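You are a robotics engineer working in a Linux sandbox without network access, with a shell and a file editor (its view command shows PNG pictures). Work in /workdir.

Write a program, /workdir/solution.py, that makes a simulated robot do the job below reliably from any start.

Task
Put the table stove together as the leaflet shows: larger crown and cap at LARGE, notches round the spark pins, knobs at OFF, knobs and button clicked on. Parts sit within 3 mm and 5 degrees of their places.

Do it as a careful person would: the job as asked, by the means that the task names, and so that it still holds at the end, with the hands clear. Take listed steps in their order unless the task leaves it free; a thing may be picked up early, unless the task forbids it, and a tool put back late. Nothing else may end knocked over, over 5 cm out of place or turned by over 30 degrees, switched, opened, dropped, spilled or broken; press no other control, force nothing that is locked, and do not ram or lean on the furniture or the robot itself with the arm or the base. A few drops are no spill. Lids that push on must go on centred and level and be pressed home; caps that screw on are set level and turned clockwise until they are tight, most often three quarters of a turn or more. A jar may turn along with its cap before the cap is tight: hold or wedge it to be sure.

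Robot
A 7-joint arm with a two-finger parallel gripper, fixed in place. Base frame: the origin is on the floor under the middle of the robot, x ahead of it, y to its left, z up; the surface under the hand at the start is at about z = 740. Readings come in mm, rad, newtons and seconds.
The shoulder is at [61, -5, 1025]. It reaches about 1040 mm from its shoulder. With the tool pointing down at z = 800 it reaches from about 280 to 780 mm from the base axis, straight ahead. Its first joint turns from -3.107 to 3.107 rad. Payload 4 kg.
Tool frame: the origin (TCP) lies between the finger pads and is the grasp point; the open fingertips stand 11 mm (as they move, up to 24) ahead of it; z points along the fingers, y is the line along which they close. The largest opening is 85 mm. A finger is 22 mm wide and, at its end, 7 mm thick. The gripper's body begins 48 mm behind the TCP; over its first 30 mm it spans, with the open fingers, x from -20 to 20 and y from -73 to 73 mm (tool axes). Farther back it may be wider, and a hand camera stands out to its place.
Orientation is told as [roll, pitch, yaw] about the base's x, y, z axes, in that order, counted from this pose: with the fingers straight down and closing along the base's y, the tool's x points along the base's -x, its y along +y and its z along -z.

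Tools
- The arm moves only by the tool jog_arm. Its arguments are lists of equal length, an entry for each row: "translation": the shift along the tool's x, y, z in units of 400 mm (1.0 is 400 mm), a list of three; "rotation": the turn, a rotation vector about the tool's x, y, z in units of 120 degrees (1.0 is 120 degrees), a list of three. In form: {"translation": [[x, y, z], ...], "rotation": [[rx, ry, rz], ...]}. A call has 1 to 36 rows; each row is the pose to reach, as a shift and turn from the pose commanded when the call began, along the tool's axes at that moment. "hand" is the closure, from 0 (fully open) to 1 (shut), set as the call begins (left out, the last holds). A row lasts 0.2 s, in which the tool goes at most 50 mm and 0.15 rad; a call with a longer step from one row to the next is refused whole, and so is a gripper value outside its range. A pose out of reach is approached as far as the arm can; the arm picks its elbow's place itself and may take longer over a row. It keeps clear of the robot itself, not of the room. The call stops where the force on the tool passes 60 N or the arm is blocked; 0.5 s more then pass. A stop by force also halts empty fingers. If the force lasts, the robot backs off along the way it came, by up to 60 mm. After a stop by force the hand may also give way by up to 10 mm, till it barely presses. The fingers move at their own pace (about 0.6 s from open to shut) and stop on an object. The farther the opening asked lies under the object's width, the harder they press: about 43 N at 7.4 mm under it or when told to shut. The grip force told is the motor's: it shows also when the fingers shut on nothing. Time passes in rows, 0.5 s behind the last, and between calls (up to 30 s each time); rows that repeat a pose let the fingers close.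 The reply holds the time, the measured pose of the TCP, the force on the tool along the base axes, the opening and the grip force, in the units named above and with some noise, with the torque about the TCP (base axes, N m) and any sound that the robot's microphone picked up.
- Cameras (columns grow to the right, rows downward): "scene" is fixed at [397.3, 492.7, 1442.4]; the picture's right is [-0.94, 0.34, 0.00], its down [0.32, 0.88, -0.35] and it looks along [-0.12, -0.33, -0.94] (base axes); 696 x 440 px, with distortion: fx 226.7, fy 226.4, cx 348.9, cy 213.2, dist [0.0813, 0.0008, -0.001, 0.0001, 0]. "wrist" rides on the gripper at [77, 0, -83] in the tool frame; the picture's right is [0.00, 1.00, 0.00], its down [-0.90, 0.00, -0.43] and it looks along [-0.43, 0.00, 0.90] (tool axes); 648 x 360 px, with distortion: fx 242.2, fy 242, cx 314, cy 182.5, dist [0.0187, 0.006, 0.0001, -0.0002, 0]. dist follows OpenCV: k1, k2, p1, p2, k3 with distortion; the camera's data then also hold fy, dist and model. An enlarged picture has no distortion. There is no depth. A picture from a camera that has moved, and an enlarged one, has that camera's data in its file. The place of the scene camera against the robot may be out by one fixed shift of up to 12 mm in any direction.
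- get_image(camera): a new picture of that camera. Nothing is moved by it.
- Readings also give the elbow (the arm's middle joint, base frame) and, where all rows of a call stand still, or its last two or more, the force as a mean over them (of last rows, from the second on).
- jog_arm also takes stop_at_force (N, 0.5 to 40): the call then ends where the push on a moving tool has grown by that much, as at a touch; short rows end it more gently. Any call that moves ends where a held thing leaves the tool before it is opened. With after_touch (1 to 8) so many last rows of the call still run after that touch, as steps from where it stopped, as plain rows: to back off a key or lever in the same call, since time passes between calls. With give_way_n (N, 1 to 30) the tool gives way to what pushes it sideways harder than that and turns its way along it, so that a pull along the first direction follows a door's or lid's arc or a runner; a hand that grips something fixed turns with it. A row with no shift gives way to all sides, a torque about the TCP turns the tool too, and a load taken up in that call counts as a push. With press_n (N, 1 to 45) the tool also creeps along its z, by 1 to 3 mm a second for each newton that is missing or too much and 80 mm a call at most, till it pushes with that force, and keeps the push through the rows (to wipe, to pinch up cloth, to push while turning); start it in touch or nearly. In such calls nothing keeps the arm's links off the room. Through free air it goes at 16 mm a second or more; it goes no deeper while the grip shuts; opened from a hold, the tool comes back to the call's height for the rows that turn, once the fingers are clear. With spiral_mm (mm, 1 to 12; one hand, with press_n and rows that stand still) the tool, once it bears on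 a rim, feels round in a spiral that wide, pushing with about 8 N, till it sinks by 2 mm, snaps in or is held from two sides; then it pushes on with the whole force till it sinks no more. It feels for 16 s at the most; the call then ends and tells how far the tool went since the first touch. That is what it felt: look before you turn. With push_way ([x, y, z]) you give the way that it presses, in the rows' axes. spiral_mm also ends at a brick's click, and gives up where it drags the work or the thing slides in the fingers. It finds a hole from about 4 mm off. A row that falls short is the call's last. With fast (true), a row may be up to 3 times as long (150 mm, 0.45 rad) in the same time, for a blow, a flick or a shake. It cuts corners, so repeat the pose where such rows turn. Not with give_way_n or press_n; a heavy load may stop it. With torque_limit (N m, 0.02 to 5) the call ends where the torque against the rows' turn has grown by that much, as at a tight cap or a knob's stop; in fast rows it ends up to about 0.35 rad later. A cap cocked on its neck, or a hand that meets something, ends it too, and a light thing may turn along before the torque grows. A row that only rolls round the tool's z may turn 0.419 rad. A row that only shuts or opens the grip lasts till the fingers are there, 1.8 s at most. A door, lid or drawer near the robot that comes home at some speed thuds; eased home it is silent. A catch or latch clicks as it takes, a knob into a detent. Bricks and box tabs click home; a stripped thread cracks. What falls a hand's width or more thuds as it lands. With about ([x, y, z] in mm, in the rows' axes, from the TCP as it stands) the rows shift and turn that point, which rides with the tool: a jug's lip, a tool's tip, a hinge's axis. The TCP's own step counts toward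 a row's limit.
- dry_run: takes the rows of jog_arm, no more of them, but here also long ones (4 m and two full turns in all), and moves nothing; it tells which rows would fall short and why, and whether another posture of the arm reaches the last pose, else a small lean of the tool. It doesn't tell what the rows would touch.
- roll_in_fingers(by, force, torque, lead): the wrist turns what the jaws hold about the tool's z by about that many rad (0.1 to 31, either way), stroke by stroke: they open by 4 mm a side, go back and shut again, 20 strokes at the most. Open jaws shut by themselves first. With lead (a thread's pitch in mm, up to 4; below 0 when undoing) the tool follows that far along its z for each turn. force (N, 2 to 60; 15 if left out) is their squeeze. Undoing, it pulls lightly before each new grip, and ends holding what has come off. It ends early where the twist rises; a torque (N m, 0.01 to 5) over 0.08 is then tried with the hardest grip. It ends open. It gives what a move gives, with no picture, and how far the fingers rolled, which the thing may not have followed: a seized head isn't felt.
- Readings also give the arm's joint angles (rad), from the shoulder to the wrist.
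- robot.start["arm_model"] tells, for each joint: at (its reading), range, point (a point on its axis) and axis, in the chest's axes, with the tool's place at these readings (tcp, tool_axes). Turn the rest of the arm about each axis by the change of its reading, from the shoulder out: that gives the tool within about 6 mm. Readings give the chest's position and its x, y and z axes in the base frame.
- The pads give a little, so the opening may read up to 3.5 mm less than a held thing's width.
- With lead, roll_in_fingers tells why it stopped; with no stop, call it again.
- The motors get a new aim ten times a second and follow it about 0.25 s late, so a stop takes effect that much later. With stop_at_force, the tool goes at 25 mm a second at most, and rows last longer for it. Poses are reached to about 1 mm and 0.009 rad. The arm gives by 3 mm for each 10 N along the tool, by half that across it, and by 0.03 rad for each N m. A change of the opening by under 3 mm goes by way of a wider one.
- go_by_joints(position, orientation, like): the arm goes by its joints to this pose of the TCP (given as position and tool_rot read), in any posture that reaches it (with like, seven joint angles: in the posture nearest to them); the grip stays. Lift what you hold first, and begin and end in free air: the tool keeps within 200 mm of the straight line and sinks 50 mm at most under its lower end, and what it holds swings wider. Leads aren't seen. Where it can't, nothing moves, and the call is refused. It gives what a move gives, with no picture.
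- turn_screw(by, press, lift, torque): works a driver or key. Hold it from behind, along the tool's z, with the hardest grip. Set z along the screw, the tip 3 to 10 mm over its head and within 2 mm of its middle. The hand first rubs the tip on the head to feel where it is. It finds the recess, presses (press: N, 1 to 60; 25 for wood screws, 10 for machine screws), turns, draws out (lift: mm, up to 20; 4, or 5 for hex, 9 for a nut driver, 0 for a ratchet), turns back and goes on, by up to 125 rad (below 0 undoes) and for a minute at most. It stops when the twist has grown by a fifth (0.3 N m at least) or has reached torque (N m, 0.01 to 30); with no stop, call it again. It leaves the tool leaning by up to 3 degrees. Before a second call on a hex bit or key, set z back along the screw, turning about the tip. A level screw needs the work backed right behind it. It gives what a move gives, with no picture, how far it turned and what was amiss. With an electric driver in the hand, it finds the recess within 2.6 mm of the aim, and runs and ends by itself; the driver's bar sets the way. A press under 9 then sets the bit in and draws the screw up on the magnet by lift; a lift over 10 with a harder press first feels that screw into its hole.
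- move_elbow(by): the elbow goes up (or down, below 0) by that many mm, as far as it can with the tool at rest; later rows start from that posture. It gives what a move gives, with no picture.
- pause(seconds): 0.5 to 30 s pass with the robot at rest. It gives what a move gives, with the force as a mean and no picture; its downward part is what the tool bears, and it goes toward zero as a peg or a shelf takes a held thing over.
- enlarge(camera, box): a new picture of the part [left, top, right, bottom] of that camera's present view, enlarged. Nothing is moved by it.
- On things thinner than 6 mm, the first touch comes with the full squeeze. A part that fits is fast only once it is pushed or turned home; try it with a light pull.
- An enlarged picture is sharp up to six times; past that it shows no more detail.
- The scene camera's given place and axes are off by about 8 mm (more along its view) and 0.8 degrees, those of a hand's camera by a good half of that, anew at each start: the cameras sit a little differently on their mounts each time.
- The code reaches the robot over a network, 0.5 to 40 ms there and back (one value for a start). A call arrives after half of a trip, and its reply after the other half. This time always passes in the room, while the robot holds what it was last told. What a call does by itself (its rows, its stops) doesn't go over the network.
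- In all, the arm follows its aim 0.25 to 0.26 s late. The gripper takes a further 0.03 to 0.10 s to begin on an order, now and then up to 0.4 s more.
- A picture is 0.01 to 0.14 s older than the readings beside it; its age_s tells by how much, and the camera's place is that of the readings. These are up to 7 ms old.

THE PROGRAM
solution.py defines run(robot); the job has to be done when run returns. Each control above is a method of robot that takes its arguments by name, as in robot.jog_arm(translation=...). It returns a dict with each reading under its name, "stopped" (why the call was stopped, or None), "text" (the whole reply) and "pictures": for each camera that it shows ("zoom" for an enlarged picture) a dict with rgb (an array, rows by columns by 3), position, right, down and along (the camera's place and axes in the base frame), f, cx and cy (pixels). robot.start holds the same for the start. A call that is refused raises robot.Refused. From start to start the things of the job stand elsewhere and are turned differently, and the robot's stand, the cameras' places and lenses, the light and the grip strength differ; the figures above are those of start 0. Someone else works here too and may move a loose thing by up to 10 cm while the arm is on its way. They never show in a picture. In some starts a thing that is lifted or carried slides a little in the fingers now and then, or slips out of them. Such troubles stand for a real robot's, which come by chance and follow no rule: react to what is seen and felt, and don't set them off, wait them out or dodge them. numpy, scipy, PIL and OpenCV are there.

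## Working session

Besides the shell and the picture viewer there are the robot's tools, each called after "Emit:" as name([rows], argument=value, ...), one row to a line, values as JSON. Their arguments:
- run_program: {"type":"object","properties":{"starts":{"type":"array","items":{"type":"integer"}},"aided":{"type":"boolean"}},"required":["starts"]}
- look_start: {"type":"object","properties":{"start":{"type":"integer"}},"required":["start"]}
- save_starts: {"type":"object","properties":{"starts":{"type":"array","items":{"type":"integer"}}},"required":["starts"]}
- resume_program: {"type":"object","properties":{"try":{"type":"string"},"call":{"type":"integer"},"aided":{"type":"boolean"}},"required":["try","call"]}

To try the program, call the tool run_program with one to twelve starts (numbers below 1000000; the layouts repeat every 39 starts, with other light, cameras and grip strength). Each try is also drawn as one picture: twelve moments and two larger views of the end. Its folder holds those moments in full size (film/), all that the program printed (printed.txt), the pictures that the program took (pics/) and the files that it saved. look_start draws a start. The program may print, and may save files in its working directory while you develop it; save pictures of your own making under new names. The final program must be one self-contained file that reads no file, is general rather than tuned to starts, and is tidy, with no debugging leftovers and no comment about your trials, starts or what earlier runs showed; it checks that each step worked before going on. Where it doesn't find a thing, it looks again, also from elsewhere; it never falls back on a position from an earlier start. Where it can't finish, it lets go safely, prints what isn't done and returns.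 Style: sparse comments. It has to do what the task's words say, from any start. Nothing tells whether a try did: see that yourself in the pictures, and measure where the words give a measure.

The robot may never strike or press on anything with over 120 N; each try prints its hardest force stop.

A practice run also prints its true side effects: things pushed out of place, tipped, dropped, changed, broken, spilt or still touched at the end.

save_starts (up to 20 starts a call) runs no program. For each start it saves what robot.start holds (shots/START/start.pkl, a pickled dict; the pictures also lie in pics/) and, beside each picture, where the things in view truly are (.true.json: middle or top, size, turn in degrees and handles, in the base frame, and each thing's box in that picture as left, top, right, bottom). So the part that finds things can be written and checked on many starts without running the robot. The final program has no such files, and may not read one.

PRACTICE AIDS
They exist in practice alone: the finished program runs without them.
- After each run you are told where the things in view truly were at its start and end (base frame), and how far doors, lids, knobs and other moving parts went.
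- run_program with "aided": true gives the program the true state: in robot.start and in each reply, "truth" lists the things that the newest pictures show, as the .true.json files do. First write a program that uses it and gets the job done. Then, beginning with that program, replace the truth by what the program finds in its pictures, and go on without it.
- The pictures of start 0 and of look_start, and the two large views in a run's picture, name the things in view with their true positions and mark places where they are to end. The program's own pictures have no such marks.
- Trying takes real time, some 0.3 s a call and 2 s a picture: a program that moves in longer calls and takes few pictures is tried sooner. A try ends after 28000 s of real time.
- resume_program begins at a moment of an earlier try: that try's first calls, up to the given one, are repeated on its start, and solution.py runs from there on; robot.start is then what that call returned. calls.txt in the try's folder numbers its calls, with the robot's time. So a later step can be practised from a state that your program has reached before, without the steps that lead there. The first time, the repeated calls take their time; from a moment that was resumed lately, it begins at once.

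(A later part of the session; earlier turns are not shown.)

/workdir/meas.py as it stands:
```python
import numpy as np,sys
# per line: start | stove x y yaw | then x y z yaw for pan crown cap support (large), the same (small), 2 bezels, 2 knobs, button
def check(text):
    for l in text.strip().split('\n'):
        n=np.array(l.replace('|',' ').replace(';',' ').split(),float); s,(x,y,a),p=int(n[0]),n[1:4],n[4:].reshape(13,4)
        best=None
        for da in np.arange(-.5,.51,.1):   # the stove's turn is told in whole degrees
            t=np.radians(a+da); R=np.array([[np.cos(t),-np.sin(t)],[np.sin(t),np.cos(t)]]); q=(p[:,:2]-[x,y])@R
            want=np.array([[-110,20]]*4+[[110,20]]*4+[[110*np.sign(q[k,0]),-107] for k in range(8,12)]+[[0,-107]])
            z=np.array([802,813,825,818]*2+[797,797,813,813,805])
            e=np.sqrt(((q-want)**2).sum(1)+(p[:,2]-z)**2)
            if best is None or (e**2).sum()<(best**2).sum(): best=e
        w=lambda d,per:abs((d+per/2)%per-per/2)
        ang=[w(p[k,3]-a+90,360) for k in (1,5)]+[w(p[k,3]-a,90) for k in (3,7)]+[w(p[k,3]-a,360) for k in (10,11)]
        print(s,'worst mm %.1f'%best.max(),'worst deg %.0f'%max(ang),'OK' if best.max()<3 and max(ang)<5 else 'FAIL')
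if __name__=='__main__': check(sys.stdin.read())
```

Emit:
run_program(starts=[236,237,238,239,240,241,242,243,244,245,246,247], aided=false)

```text
start 236: the program ran to its end; ended at 516 s after 366 calls; force stops 0; side effects: none; picture: runs/054_start236/film.png
truly, at the start (base frame, mm): table stove middle [460.0, 30.0, 780.0], turned -90.0 degrees; drip pan middle [373.0, 509.0, 751.0], turned -178.0 degrees; large notched crown middle [585.0, 327.0, 754.0], turned 145.0 degrees; large flame cap middle [493.0, 327.0, 750.0], turned -90.0 degrees; square pan support middle [541.0, 477.0, 767.0], turned -90.0 degrees; knob bezel middle [405.0, 320.0, 753.0], turned -90.0 degrees; drip pan middle [361.0, -440.0, 751.0], turned -90.0 degrees; small notched crown middle [590.0, -236.0, 754.0], turned 28.0 degrees; small flame cap middle [493.0, -267.0, 750.0], turned -90.0 degrees; square pan support middle [541.0, -417.0, 767.0], turned -90.0 degrees; knob bezel middle [405.0, -260.0, 753.0], turned -90.0 degrees; pointer knob middle [346.0, 383.0, 756.0], turned 61.0 degrees; pointer knob middle [328.0, -276.0, 756.0], turned -50.0 degrees; spark button middle [412.0, -348.0, 751.0], turned 157.0 degrees; large burner tray middle [465.0, 425.0, 745.0], turned -90.0 degrees; stove leaflet middle [807.0, -41.0, 873.0], turned -92.0 degrees
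truly, at the end (base frame, mm): table stove middle [460.0, 30.0, 780.0], turned -90.0 degrees; drip pan middle [481.0, 140.0, 802.0], turned 98.0 degrees; large notched crown middle [480.0, 140.0, 813.0], turned -180.0 degrees; large flame cap middle [481.0, 140.0, 825.0], turned -131.0 degrees; square pan support middle [480.0, 140.0, 818.0], turned -90.0 degrees; knob bezel middle [354.0, 140.0, 797.0], turned -150.0 degrees; drip pan middle [481.0, -81.0, 802.0], turned 34.0 degrees; small notched crown middle [481.0, -79.0, 813.0], turned 178.0 degrees; small flame cap middle [481.0, -79.0, 825.0], turned -50.0 degrees; square pan support middle [480.0, -80.0, 818.0], turned -90.0 degrees; knob bezel middle [354.0, -80.0, 797.0], turned -110.0 degrees; pointer knob middle [353.0, 140.0, 813.0], turned -90.0 degrees; pointer knob middle [353.0, -80.0, 813.0], turned -90.0 degrees; spark button middle [353.0, 30.0, 805.0], turned -143.0 degrees; stove leaflet middle [807.0, -41.0, 873.0], turned -92.0 degrees
Trying again: the arm was stopped on its way: stopped in row 2: the held thing left the tool; the commanded pose is now the measured one.
The stove is put together.

start 237: the program ran to its end; ended at 453 s after 338 calls; force stops 0; side effects: none; picture: runs/054_start237/film.png
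truly, at the start (base frame, mm): table stove middle [460.0, -21.0, 780.0], turned -91.0 degrees; drip pan middle [361.0, 450.0, 751.0], turned -90.0 degrees; large notched crown middle [722.0, 277.0, 750.0], turned -146.0 degrees; large flame cap middle [477.0, 258.0, 750.0], turned -164.0 degrees; square pan support middle [552.0, 507.0, 766.0], turned -103.0 degrees; knob bezel middle [405.0, 270.0, 753.0], turned -90.0 degrees; drip pan middle [361.0, -490.0, 751.0], turned -90.0 degrees; small notched crown middle [577.0, -289.0, 754.0], turned 10.0 degrees; small flame cap middle [493.0, -317.0, 750.0], turned -90.0 degrees; square pan support middle [541.0, -515.0, 766.0], turned -74.0 degrees; knob bezel middle [405.0, -310.0, 753.0], turned -90.0 degrees; pointer knob middle [420.0, 330.0, 756.0], turned -120.0 degrees; pointer knob middle [342.0, -321.0, 756.0], turned -116.0 degrees; spark button middle [418.0, -354.0, 751.0], turned 156.0 degrees; small burner tray middle [465.0, -415.0, 745.0], turned -90.0 degrees
truly, at the end (base frame, mm): table stove middle [460.0, -21.0, 780.0], turned -91.0 degrees; drip pan middle [483.0, 89.0, 802.0], turned -141.0 degrees; large notched crown middle [483.0, 89.0, 813.0], turned 178.0 degrees; large flame cap middle [482.0, 90.0, 825.0], turned 95.0 degrees; square pan support middle [482.0, 88.0, 818.0], turned -91.0 degrees; knob bezel middle [356.0, 91.0, 797.0], turned -161.0 degrees; drip pan middle [477.0, -132.0, 802.0], turned -42.0 degrees; small notched crown middle [478.0, -131.0, 813.0], turned 179.0 degrees; small flame cap middle [478.0, -132.0, 825.0], turned -61.0 degrees; square pan support middle [477.0, -132.0, 818.0], turned -2.0 degrees; knob bezel middle [351.0, -128.0, 797.0], turned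 -22.0 degrees; pointer knob middle [356.0, 92.0, 813.0], turned -92.0 degrees; pointer knob middle [351.0, -128.0, 813.0], turned -92.0 degrees; spark button middle [353.0, -18.0, 805.0], turned -147.0 degrees; stove leaflet middle [779.0, -116.0, 873.0], turned -88.0 degrees
The stove is put together.

start 238: the program ran to its end; ended at 484 s after 355 calls; force stops 0; side effects: none; picture: runs/054_start238/film.png
truly, at the start (base frame, mm): table stove middle [410.0, 80.0, 780.0], turned -90.0 degrees; drip pan middle [304.0, 475.0, 751.0], turned 91.0 degrees; large notched crown middle [636.0, 385.0, 750.0], turned 154.0 degrees; large flame cap middle [443.0, 377.0, 750.0], turned -90.0 degrees; square pan support middle [491.0, 527.0, 767.0], turned -90.0 degrees; knob bezel middle [355.0, 370.0, 753.0], turned -90.0 degrees; drip pan middle [311.0, -390.0, 751.0], turned -90.0 degrees; small notched crown middle [626.0, -177.0, 750.0], turned -34.0 degrees; small flame cap middle [447.0, -194.0, 750.0], turned 138.0 degrees; square pan support middle [491.0, -367.0, 767.0], turned -90.0 degrees; knob bezel middle [355.0, -210.0, 753.0], turned -90.0 degrees; pointer knob middle [293.0, 378.0, 756.0], turned -67.0 degrees; pointer knob middle [299.0, -219.0, 756.0], turned 118.0 degrees; spark button middle [380.0, -297.0, 751.0], turned -137.0 degrees; stove leaflet middle [760.0, 110.0, 873.0], turned -86.0 degrees
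truly, at the end (base frame, mm): table stove middle [410.0, 80.0, 780.0], turned -90.0 degrees; drip pan middle [429.0, 191.0, 802.0], turned 50.0 degrees; large notched crown middle [430.0, 190.0, 813.0], turned 180.0 degrees; large flame cap middle [429.0, 190.0, 825.0], turned -111.0 degrees; square pan support middle [430.0, 190.0, 818.0], turned -90.0 degrees; knob bezel middle [303.0, 189.0, 797.0], turned -69.0 degrees; drip pan middle [429.0, -30.0, 802.0], turned -2.0 degrees; small notched crown middle [430.0, -29.0, 813.0], turned -180.0 degrees; small flame cap middle [429.0, -30.0, 825.0], turned -132.0 degrees; square pan support middle [429.0, -30.0, 818.0], turned -90.0 degrees; knob bezel middle [303.0, -29.0, 797.0], turned -100.0 degrees; pointer knob middle [303.0, 190.0, 813.0], turned -90.0 degrees; pointer knob middle [303.0, -30.0, 813.0], turned -90.0 degrees; spark button middle [303.0, 80.0, 805.0], turned -130.0 degrees; stove leaflet middle [760.0, 110.0, 873.0], turned -86.0 degrees
Trying again: the arm was stopped on its way: stopped in row 2: the held thing left the tool; the commanded pose is now the measured one.
The stove is put together.

start 239: the program ran to its end; ended at 474 s after 340 calls; force stops 0; side effects: none; picture: runs/054_start239/film.png
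truly, at the start (base frame, mm): table stove middle [465.0, 28.0, 780.0], turned -92.0 degrees; drip pan middle [369.0, 512.0, 751.0], turned -17.0 degrees; large notched crown middle [711.0, 348.0, 750.0], turned -96.0 degrees; large flame cap middle [493.0, 327.0, 750.0], turned -90.0 degrees; square pan support middle [541.0, 477.0, 767.0], turned -90.0 degrees; knob bezel middle [405.0, 320.0, 753.0], turned -90.0 degrees; drip pan middle [361.0, -440.0, 751.0], turned -90.0 degrees; small notched crown middle [680.0, -254.0, 750.0], turned 173.0 degrees; small flame cap middle [508.0, -247.0, 750.0], turned 163.0 degrees; square pan support middle [547.0, -408.0, 767.0], turned 92.0 degrees; knob bezel middle [405.0, -260.0, 753.0], turned -90.0 degrees; pointer knob middle [351.0, 393.0, 756.0], turned -21.0 degrees; pointer knob middle [331.0, -241.0, 756.0], turned 42.0 degrees; spark button middle [433.0, -348.0, 751.0], turned 50.0 degrees; stove leaflet middle [793.0, 12.0, 873.0], turned -98.0 degrees
truly, at the end (base frame, mm): table stove middle [465.0, 28.0, 780.0], turned -92.0 degrees; drip pan middle [487.0, 138.0, 802.0], turned -59.0 degrees; large notched crown middle [488.0, 137.0, 813.0], turned 177.0 degrees; large flame cap middle [487.0, 137.0, 825.0], turned -123.0 degrees; square pan support middle [488.0, 138.0, 818.0], turned -92.0 degrees; knob bezel middle [361.0, 142.0, 797.0], turned -152.0 degrees; drip pan middle [481.0, -83.0, 802.0], turned 38.0 degrees; small notched crown middle [481.0, -83.0, 813.0], turned 179.0 degrees; small flame cap middle [481.0, -83.0, 825.0], turned -128.0 degrees; square pan support middle [481.0, -81.0, 818.0], turned 88.0 degrees; knob bezel middle [354.0, -78.0, 797.0], turned -102.0 degrees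; pointer knob middle [361.0, 142.0, 813.0], turned -91.0 degrees; pointer knob middle [354.0, -78.0, 813.0], turned -92.0 degrees; spark button middle [358.0, 32.0, 805.0], turned 99.0 degrees; stove leaflet middle [793.0, 12.0, 873.0], turned -98.0 degrees
The stove is put together.

start 240: the program ran to its end; ended at 480 s after 363 calls; force stops 0; side effects: none; picture: runs/054_start240/film.png
truly, at the start (base frame, mm): table stove middle [410.0, 382.0, 780.0], turned -45.0 degrees; drip pan middle [8.0, 644.0, 751.0], turned -45.0 degrees; large notched crown middle [350.0, 766.0, 750.0], turned 15.0 degrees; large flame cap middle [172.0, 643.0, 750.0], turned -155.0 degrees; square pan support middle [99.0, 821.0, 766.0], turned -34.0 degrees; knob bezel middle [166.0, 548.0, 753.0], turned -45.0 degrees; drip pan middle [672.0, -21.0, 751.0], turned -45.0 degrees; small notched crown middle [771.0, 335.0, 750.0], turned -44.0 degrees; small flame cap middle [680.0, 242.0, 750.0], turned 124.0 degrees; square pan support middle [783.0, 123.0, 767.0], turned -45.0 degrees; knob bezel middle [576.0, 138.0, 753.0], turned -45.0 degrees; pointer knob middle [76.0, 530.0, 756.0], turned -133.0 degrees; pointer knob middle [528.0, 90.0, 756.0], turned -15.0 degrees; spark button middle [569.0, 51.0, 751.0], turned 84.0 degrees
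truly, at the end (base frame, mm): table stove middle [410.0, 382.0, 780.0], turned -45.0 degrees; drip pan middle [347.0, 474.0, 802.0], turned -138.0 degrees; large notched crown middle [347.0, 474.0, 813.0], turned -135.0 degrees; large flame cap middle [346.0, 473.0, 825.0], turned 161.0 degrees; square pan support middle [346.0, 474.0, 818.0], turned -45.0 degrees; knob bezel middle [257.0, 384.0, 797.0], turned -80.0 degrees; drip pan middle [503.0, 318.0, 802.0], turned -12.0 degrees; small notched crown middle [503.0, 318.0, 813.0], turned -135.0 degrees; small flame cap middle [504.0, 319.0, 825.0], turned 178.0 degrees; square pan support middle [502.0, 319.0, 818.0], turned -45.0 degrees; knob bezel middle [412.0, 229.0, 797.0], turned -41.0 degrees; pointer knob middle [257.0, 384.0, 813.0], turned -45.0 degrees; pointer knob middle [412.0, 228.0, 813.0], turned -45.0 degrees; spark button middle [334.0, 306.0, 805.0], turned 98.0 degrees
Trying again: the large cap is not between the fingers.
The stove is put together.

start 241: the program ran to its end; ended at 466 s after 348 calls; force stops 0; side effects: none; picture: runs/054_start241/film.png
truly, at the start (base frame, mm): table stove middle [475.0, 35.0, 780.0], turned -89.0 degrees; drip pan middle [364.0, 464.0, 751.0], turned -45.0 degrees; large notched crown middle [608.0, 337.0, 754.0], turned 135.0 degrees; large flame cap middle [493.0, 327.0, 750.0], turned -90.0 degrees; square pan support middle [541.0, 477.0, 767.0], turned -90.0 degrees; knob bezel middle [405.0, 320.0, 753.0], turned -90.0 degrees; drip pan middle [361.0, -424.0, 751.0], turned 109.0 degrees; small notched crown middle [585.0, -267.0, 754.0], turned -145.0 degrees; small flame cap middle [493.0, -267.0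, 750.0], turned -90.0 degrees; square pan support middle [541.0, -417.0, 767.0], turned -90.0 degrees; knob bezel middle [405.0, -260.0, 753.0], turned -90.0 degrees; pointer knob middle [288.0, 150.0, 752.0], turned 75.0 degrees; pointer knob middle [284.0, -113.0, 752.0], turned -151.0 degrees; spark button middle [304.0, -311.0, 751.0], turned 42.0 degrees; stove leaflet middle [754.0, 43.0, 873.0], turned -92.0 degrees
truly, at the end (base frame, mm): table stove middle [475.0, 35.0, 780.0], turned -89.0 degrees; drip pan middle [493.0, 145.0, 802.0], turned -84.0 degrees; large notched crown middle [494.0, 145.0, 813.0], turned -179.0 degrees; large flame cap middle [494.0, 145.0, 825.0], turned -128.0 degrees; square pan support middle [494.0, 145.0, 818.0], turned -89.0 degrees; knob bezel middle [367.0, 144.0, 797.0], turned -159.0 degrees; drip pan middle [497.0, -75.0, 802.0], turned 159.0 degrees; small notched crown middle [496.0, -75.0, 813.0], turned -179.0 degrees; small flame cap middle [496.0, -76.0, 825.0], turned -50.0 degrees; square pan support middle [497.0, -76.0, 818.0], turned -89.0 degrees; knob bezel middle [370.0, -76.0, 797.0], turned -9.0 degrees; pointer knob middle [367.0, 144.0, 813.0], turned -89.0 degrees; pointer knob middle [369.0, -76.0, 813.0], turned -90.0 degrees; spark button middle [368.0, 34.0, 805.0], turned 123.0 degrees; stove leaflet middle [754.0, 43.0, 873.0], turned -92.0 degrees
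Trying again: the drip pan is not where it was seen.
The stove is put together.

start 242: the program ran to its end; ended at 486 s after 345 calls; force stops 0; side effects: none; picture: runs/054_start242/film.png
truly, at the start (base frame, mm): table stove middle [385.0, 30.0, 780.0], turned -91.0 degrees; drip pan middle [330.0, 514.0, 751.0], turned -96.0 degrees; large notched crown middle [688.0, 311.0, 750.0], turned 35.0 degrees; large flame cap middle [443.0, 327.0, 750.0], turned -90.0 degrees; square pan support middle [491.0, 477.0, 767.0], turned -90.0 degrees; knob bezel middle [355.0, 320.0, 753.0], turned -90.0 degrees; drip pan middle [301.0, -436.0, 751.0], turned -91.0 degrees; small notched crown middle [621.0, -248.0, 750.0], turned 122.0 degrees; small flame cap middle [436.0, -266.0, 750.0], turned -91.0 degrees; square pan support middle [481.0, -417.0, 767.0], turned -91.0 degrees; knob bezel middle [348.0, -257.0, 753.0], turned -91.0 degrees; pointer knob middle [281.0, 365.0, 756.0], turned -163.0 degrees; pointer knob middle [280.0, -255.0, 756.0], turned -61.0 degrees; spark button middle [346.0, -344.0, 751.0], turned 37.0 degrees; stove leaflet middle [679.0, 32.0, 873.0], turned -89.0 degrees
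truly, at the end (base frame, mm): table stove middle [385.0, 30.0, 780.0], turned -91.0 degrees; drip pan middle [406.0, 139.0, 802.0], turned -116.0 degrees; large notched crown middle [406.0, 139.0, 813.0], turned 179.0 degrees; large flame cap middle [406.0, 139.0, 825.0], turned -124.0 degrees; square pan support middle [406.0, 139.0, 818.0], turned -91.0 degrees; knob bezel middle [280.0, 141.0, 797.0], turned -151.0 degrees; drip pan middle [402.0, -80.0, 802.0], turned -64.0 degrees; small notched crown middle [402.0, -80.0, 813.0], turned 179.0 degrees; small flame cap middle [402.0, -79.0, 825.0], turned -54.0 degrees; square pan support middle [403.0, -80.0, 818.0], turned -91.0 degrees; knob bezel middle [275.0, -79.0, 797.0], turned -22.0 degrees; pointer knob middle [280.0, 142.0, 813.0], turned -91.0 degrees; pointer knob middle [276.0, -78.0, 813.0], turned -91.0 degrees; spark button middle [278.0, 32.0, 805.0], turned -2.0 degrees; stove leaflet middle [679.0, 32.0, 873.0], turned -89.0 degrees
Trying again: the drip pan is not between the fingers.
The stove is put together.

start 243: the program ran to its end; ended at 611 s after 435 calls; force stops 0; side effects: none; picture: runs/054_start243/film.png
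truly, at the start (base frame, mm): table stove middle [395.0, 433.0, 780.0], turned -46.0 degrees; drip pan middle [17.0, 629.0, 751.0], turned -117.0 degrees; large notched crown middle [290.0, 718.0, 754.0], turned 62.0 degrees; large flame cap middle [188.0, 651.0, 750.0], turned -45.0 degrees; square pan support middle [85.0, 816.0, 766.0], turned 41.0 degrees; knob bezel middle [131.0, 583.0, 753.0], turned -45.0 degrees; drip pan middle [637.0, 15.0, 751.0], turned -45.0 degrees; small notched crown middle [653.0, 289.0, 754.0], turned -127.0 degrees; small flame cap middle [641.0, 173.0, 750.0], turned -42.0 degrees; square pan support middle [808.0, 124.0, 766.0], turned -140.0 degrees; knob bezel middle [541.0, 173.0, 753.0], turned -45.0 degrees; pointer knob middle [144.0, 387.0, 752.0], turned 76.0 degrees; pointer knob middle [497.0, 87.0, 756.0], turned -42.0 degrees; spark button middle [561.0, 56.0, 751.0], turned -10.0 degrees; small burner tray middle [658.0, 141.0, 745.0], turned -45.0 degrees
truly, at the end (base frame, mm): table stove middle [395.0, 433.0, 780.0], turned -46.0 degrees; drip pan middle [333.0, 527.0, 802.0], turned -112.0 degrees; large notched crown middle [334.0, 526.0, 813.0], turned -136.0 degrees; large flame cap middle [332.0, 526.0, 825.0], turned 118.0 degrees; square pan support middle [334.0, 526.0, 818.0], turned 44.0 degrees; knob bezel middle [241.0, 439.0, 797.0], turned -81.0 degrees; drip pan middle [486.0, 368.0, 802.0], turned 46.0 degrees; small notched crown middle [485.0, 368.0, 813.0], turned -136.0 degrees; small flame cap middle [485.0, 367.0, 825.0], turned -18.0 degrees; square pan support middle [485.0, 368.0, 818.0], turned -136.0 degrees; knob bezel middle [393.0, 280.0, 797.0], turned 9.0 degrees;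 pointer knob middle [241.0, 438.0, 813.0], turned -46.0 degrees; pointer knob middle [393.0, 279.0, 813.0], turned -47.0 degrees; spark button middle [317.0, 359.0, 805.0], turned 1.0 degrees; stove leaflet middle [608.0, 679.0, 873.0], turned -47.0 degrees
Trying again: the arm was stopped on its way: stopped in row 5: the held thing left the tool; the commanded pose is now the measured one.
Trying again: the small cap slipped out of the fingers.
The stove is put together.

start 244: the program ran to its end; ended at 519 s after 385 calls; force stops 0; side effects: none; picture: runs/054_start244/film.png
truly, at the start (base frame, mm): table stove middle [411.0, 136.0, 780.0], turned -89.0 degrees; drip pan middle [311.0, 600.0, 751.0], turned -90.0 degrees; large notched crown middle [615.0, 398.0, 751.0], turned -26.0 degrees; large flame cap middle [441.0, 443.0, 750.0], turned 98.0 degrees; square pan support middle [491.0, 577.0, 767.0], turned -90.0 degrees; knob bezel middle [355.0, 420.0, 753.0], turned -90.0 degrees; drip pan middle [311.0, -340.0, 751.0], turned -90.0 degrees; small notched crown middle [633.0, -155.0, 750.0], turned -49.0 degrees; small flame cap middle [497.0, -176.0, 750.0], turned -52.0 degrees; square pan support middle [506.0, -388.0, 766.0], turned -11.0 degrees; knob bezel middle [355.0, -160.0, 753.0], turned -90.0 degrees; pointer knob middle [351.0, 489.0, 756.0], turned 118.0 degrees; pointer knob middle [287.0, -160.0, 756.0], turned -60.0 degrees; spark button middle [342.0, -256.0, 751.0], turned 25.0 degrees; small burner tray middle [415.0, -265.0, 745.0], turned -90.0 degrees
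truly, at the end (base frame, mm): table stove middle [411.0, 136.0, 780.0], turned -89.0 degrees; drip pan middle [429.0, 245.0, 802.0], turned 168.0 degrees; large notched crown middle [430.0, 246.0, 813.0], turned -179.0 degrees; large flame cap middle [430.0, 247.0, 825.0], turned 80.0 degrees; square pan support middle [429.0, 246.0, 818.0], turned -179.0 degrees; knob bezel middle [302.0, 245.0, 797.0], turned -110.0 degrees; drip pan middle [434.0, 26.0, 802.0], turned -4.0 degrees; small notched crown middle [433.0, 27.0, 813.0], turned -179.0 degrees; small flame cap middle [434.0, 26.0, 825.0], turned -22.0 degrees; square pan support middle [434.0, 27.0, 818.0], turned 1.0 degrees; knob bezel middle [306.0, 24.0, 797.0], turned -88.0 degrees; pointer knob middle [302.0, 244.0, 813.0], turned -89.0 degrees; pointer knob middle [306.0, 24.0, 813.0], turned -89.0 degrees; spark button middle [304.0, 134.0, 805.0], turned 122.0 degrees; stove leaflet middle [730.0, 133.0, 873.0], turned -90.0 degrees
Trying again: the arm was stopped on its way: stopped in row 9: the held thing left the tool; the commanded pose is now the measured one.
The stove is put together.

start 245: the program ran to its end; ended at 479 s after 348 calls; force stops 0; side effects: none; picture: runs/054_start245/film.png
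truly, at the start (base frame, mm): table stove middle [449.0, -68.0, 780.0], turned -93.0 degrees; drip pan middle [361.0, 400.0, 751.0], turned -90.0 degrees; large notched crown middle [657.0, 217.0, 751.0], turned -56.0 degrees; large flame cap middle [493.0, 227.0, 750.0], turned -90.0 degrees; square pan support middle [541.0, 377.0, 767.0], turned -90.0 degrees; knob bezel middle [405.0, 220.0, 753.0], turned -90.0 degrees; drip pan middle [361.0, -540.0, 751.0], turned -90.0 degrees; small notched crown middle [664.0, -338.0, 751.0], turned 69.0 degrees; small flame cap middle [493.0, -367.0, 750.0], turned -90.0 degrees; square pan support middle [541.0, -517.0, 767.0], turned -90.0 degrees; knob bezel middle [405.0, -360.0, 753.0], turned -90.0 degrees; pointer knob middle [354.0, 296.0, 756.0], turned 86.0 degrees; pointer knob middle [311.0, -338.0, 756.0], turned -40.0 degrees; spark button middle [425.0, -454.0, 751.0], turned 59.0 degrees
truly, at the end (base frame, mm): table stove middle [449.0, -68.0, 780.0], turned -93.0 degrees; drip pan middle [474.0, 42.0, 802.0], turned -123.0 degrees; large notched crown middle [474.0, 41.0, 813.0], turned 177.0 degrees; large flame cap middle [475.0, 42.0, 825.0], turned -132.0 degrees; square pan support middle [474.0, 40.0, 818.0], turned -93.0 degrees; knob bezel middle [347.0, 48.0, 797.0], turned -173.0 degrees; drip pan middle [463.0, -179.0, 802.0], turned 18.0 degrees; small notched crown middle [463.0, -178.0, 813.0], turned 177.0 degrees; small flame cap middle [462.0, -178.0, 825.0], turned -62.0 degrees; square pan support middle [463.0, -178.0, 818.0], turned -93.0 degrees; knob bezel middle [337.0, -172.0, 797.0], turned -73.0 degrees; pointer knob middle [347.0, 47.0, 813.0], turned -93.0 degrees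; pointer knob middle [336.0, -172.0, 813.0], turned -93.0 degrees; spark button middle [342.0, -63.0, 805.0], turned 97.0 degrees; stove leaflet middle [806.0, -76.0, 873.0], turned -91.0 degrees
The stove is put together.

start 246: the program ran to its end; ended at 484 s after 350 calls; force stops 0; side effects: none; picture: runs/054_start246/film.png
truly, at the start (base frame, mm): table stove middle [459.0, 79.0, 780.0], turned -88.0 degrees; drip pan middle [362.0, 547.0, 751.0], turned -90.0 degrees; large notched crown middle [570.0, 381.0, 754.0], turned -11.0 degrees; large flame cap middle [495.0, 375.0, 750.0], turned -90.0 degrees; square pan support middle [542.0, 526.0, 767.0], turned -90.0 degrees; knob bezel middle [407.0, 368.0, 753.0], turned -90.0 degrees; drip pan middle [360.0, -379.0, 751.0], turned 39.0 degrees; small notched crown middle [613.0, -232.0, 754.0], turned 50.0 degrees; small flame cap middle [473.0, -225.0, 750.0], turned -7.0 degrees; square pan support middle [541.0, -367.0, 767.0], turned -90.0 degrees; knob bezel middle [405.0, -210.0, 753.0], turned -90.0 degrees; pointer knob middle [328.0, 430.0, 756.0], turned 104.0 degrees; pointer knob middle [267.0, -108.0, 752.0], turned 98.0 degrees; spark button middle [400.0, -275.0, 751.0], turned -108.0 degrees; stove leaflet middle [796.0, 173.0, 873.0], turned -79.0 degrees
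truly, at the end (base frame, mm): table stove middle [460.0, 79.0, 780.0], turned -88.0 degrees; drip pan middle [476.0, 190.0, 802.0], turned 162.0 degrees; large notched crown middle [476.0, 189.0, 813.0], turned -177.0 degrees; large flame cap middle [476.0, 189.0, 825.0], turned -126.0 degrees; square pan support middle [474.0, 189.0, 818.0], turned -88.0 degrees; knob bezel middle [349.0, 184.0, 797.0], turned -147.0 degrees; drip pan middle [484.0, -30.0, 802.0], turned 94.0 degrees; small notched crown middle [485.0, -31.0, 813.0], turned -177.0 degrees; small flame cap middle [485.0, -31.0, 825.0], turned 38.0 degrees; square pan support middle [485.0, -30.0, 818.0], turned -88.0 degrees; knob bezel middle [357.0, -35.0, 797.0], turned -8.0 degrees; pointer knob middle [348.0, 184.0, 813.0], turned -87.0 degrees; pointer knob middle [357.0, -36.0, 813.0], turned -88.0 degrees; spark button middle [353.0, 74.0, 805.0], turned -105.0 degrees; stove leaflet middle [796.0, 173.0, 873.0], turned -79.0 degrees
The stove is put together.

start 247: the program ran to its end; ended at 469 s after 353 calls; force stops 0; side effects: none; picture: runs/054_start247/film.png
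truly, at the start (base frame, mm): table stove middle [476.0, 132.0, 780.0], turned -92.0 degrees; drip pan middle [361.0, 600.0, 751.0], turned -90.0 degrees; large notched crown middle [577.0, 466.0, 754.0], turned -53.0 degrees; large flame cap middle [493.0, 427.0, 750.0], turned -90.0 degrees; square pan support middle [537.0, 655.0, 766.0], turned 73.0 degrees; knob bezel middle [405.0, 420.0, 753.0], turned -90.0 degrees; drip pan middle [361.0, -340.0, 751.0], turned -90.0 degrees; small notched crown middle [674.0, -165.0, 750.0], turned -179.0 degrees; small flame cap middle [493.0, -167.0, 750.0], turned -90.0 degrees; square pan support middle [523.0, -382.0, 766.0], turned 179.0 degrees; knob bezel middle [405.0, -160.0, 753.0], turned -90.0 degrees; pointer knob middle [279.0, 322.0, 752.0], turned 36.0 degrees; pointer knob middle [337.0, -160.0, 756.0], turned -60.0 degrees; spark button middle [410.0, -238.0, 751.0], turned 74.0 degrees; small burner tray middle [465.0, -265.0, 745.0], turned -90.0 degrees
truly, at the end (base frame, mm): table stove middle [476.0, 132.0, 780.0], turned -92.0 degrees; drip pan middle [500.0, 242.0, 802.0], turned -134.0 degrees; large notched crown middle [500.0, 242.0, 813.0], turned 178.0 degrees; large flame cap middle [501.0, 243.0, 825.0], turned -122.0 degrees; square pan support middle [500.0, 242.0, 818.0], turned -2.0 degrees; knob bezel middle [373.0, 247.0, 797.0], turned -142.0 degrees; drip pan middle [492.0, 23.0, 802.0], turned -40.0 degrees; small notched crown middle [491.0, 22.0, 813.0], turned 178.0 degrees; small flame cap middle [492.0, 22.0, 825.0], turned -32.0 degrees; square pan support middle [492.0, 22.0, 818.0], turned 178.0 degrees; knob bezel middle [365.0, 27.0, 797.0], turned -82.0 degrees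; pointer knob middle [373.0, 246.0, 813.0], turned -93.0 degrees; pointer knob middle [364.0, 27.0, 813.0], turned -93.0 degrees; spark button middle [369.0, 137.0, 805.0], turned 160.0 degrees; stove leaflet middle [758.0, 173.0, 873.0], turned -90.0 degrees
Trying again: the knob is not between the fingers.
The stove is put together.
```

```bash
cd /workdir && python3 meas.py <<'E'
236 | 460 30 -90 | 481 140 802 0; 480 140 813 -180; 481 140 825 0; 480 140 818 -90; 481 -81 802 0; 481 -79 813 178; 481 -79 825 0; 480 -80 818 -90; 354 140 797 0; 354 -80 797 0; 353 140 813 -90; 353 -80 813 -90; 353 30 805 0
237 | 460 -21 -91 | 483 89 802 0; 483 89 813 178; 482 90 825 0; 482 88 818 -91; 477 -132 802 0; 478 -131 813 179; 478 -132 825 0; 477 -132 818 -2; 356 91 797 0; 351 -128 797 0; 356 92 813 -92; 351 -128 813 -92; 353 -18 805 0
238 | 410 80 -90 | 429 191 802 0; 430 190 813 180; 429 190 825 0; 430 190 818 -90; 429 -30 802 0; 430 -29 813 -180; 429 -30 825 0; 429 -30 818 -90; 303 189 797 0; 303 -29 797 0; 303 190 813 -90; 303 -30 813 -90; 303 80 805 0
239 | 465 28 -92 | 487 138 802 0; 488 137 813 177; 487 137 825 0; 488 138 818 -92; 481 -83 802 0; 481 -83 813 179; 481 -83 825 0; 481 -81 818 88; 361 142 797 0; 354 -78 797 0; 361 142 813 -91; 354 -78 813 -92; 358 32 805 0
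240 | 410 382 -45 | 347 474 802 0; 347 474 813 -135; 346 473 825 0; 346 474 818 -45; 503 318 802 0; 503 318 813 -135; 504 319 825 0; 502 319 818 -45; 257 384 797 0; 412 229 797 0; 257 384 813 -45; 412 228 813 -45; 334 306 805 0
241 | 475 35 -89 | 493 145 802 0; 494 145 813 -179; 494 145 825 0; 494 145 818 -89; 497 -75 802 0; 496 -75 813 -179; 496 -76 825 0; 497 -76 818 -89; 367 144 797 0; 370 -76 797 0; 367 144 813 -89; 369 -76 813 -90; 368 34 805 0
242 | 385 30 -91 | 406 139 802 0; 406 139 813 179; 406 139 825 0; 406 139 818 -91; 402 -80 802 0; 402 -80 813 179; 402 -79 825 0; 403 -80 818 -91; 280 141 797 0; 275 -79 797 0; 280 142 813 -91; 276 -78 813 -91; 278 32 805 0
243 | 395 433 -46 | 333 527 802 0; 334 526 813 -136; 332 526 825 0; 334 526 818 44; 486 368 802 0; 485 368 813 -136; 485 367 825 0; 485 368 818 -136; 241 439 797 0; 393 280 797 0; 241 438 813 -46; 393 279 813 -47; 317 359 805 0
244 | 411 136 -89 | 429 245 802 0; 430 246 813 -179; 430 247 825 0; 429 246 818 -179; 434 26 802 0; 433 27 813 -179; 434 26 825 0; 434 27 818 1; 302 245 797 0; 306 24 797 0; 302 244 813 -89; 306 24 813 -89; 304 134 805 0
245 | 449 -68 -93 | 474 42 802 0; 474 41 813 177; 475 42 825 0; 474 40 818 -93; 463 -179 802 0; 463 -178 813 177; 462 -178 825 0; 463 -178 818 -93; 347 48 797 0; 337 -172 797 0; 347 47 813 -93; 336 -172 813 -93; 342 -63 805 0
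246 | 460 79 -88 | 476 190 802 0; 476 189 813 -177; 476 189 825 0; 474 189 818 -88; 484 -30 802 0; 485 -31 813 -177; 485 -31 825 0; 485 -30 818 -88; 349 184 797 0; 357 -35 797 0; 348 184 813 -87; 357 -36 813 -88; 353 74 805 0
247 | 476 132 -92 | 500 242 802 0; 500 242 813 178; 501 243 825 0; 500 242 818 -2; 492 23 802 0; 491 22 813 178; 492 22 825 0; 492 22 818 178; 373 247 797 0; 365 27 797 0; 373 246 813 -93; 364 27 813 -93; 369 137 805 0
E
cmp solution.py runs/054_start247/solution.py && echo "final file = tested file"; grep -cE "\bopen\(|pickle|truth|\.json|imwrite|imread" solution.py
```

```text
236 worst mm 1.4 worst deg 2 OK
237 worst mm 1.7 worst deg 1 OK
238 worst mm 1.4 worst deg 0 OK
239 worst mm 1.7 worst deg 1 OK
240 worst mm 2.0 worst deg 0 OK
241 worst mm 1.5 worst deg 1 OK
242 worst mm 1.7 worst deg 0 OK
243 worst mm 1.5 worst deg 1 OK
244 worst mm 1.3 worst deg 0 OK
245 worst mm 1.7 worst deg 0 OK
246 worst mm 1.6 worst deg 1 OK
247 worst mm 2.0 worst deg 1 OK
final file = tested file
0
```

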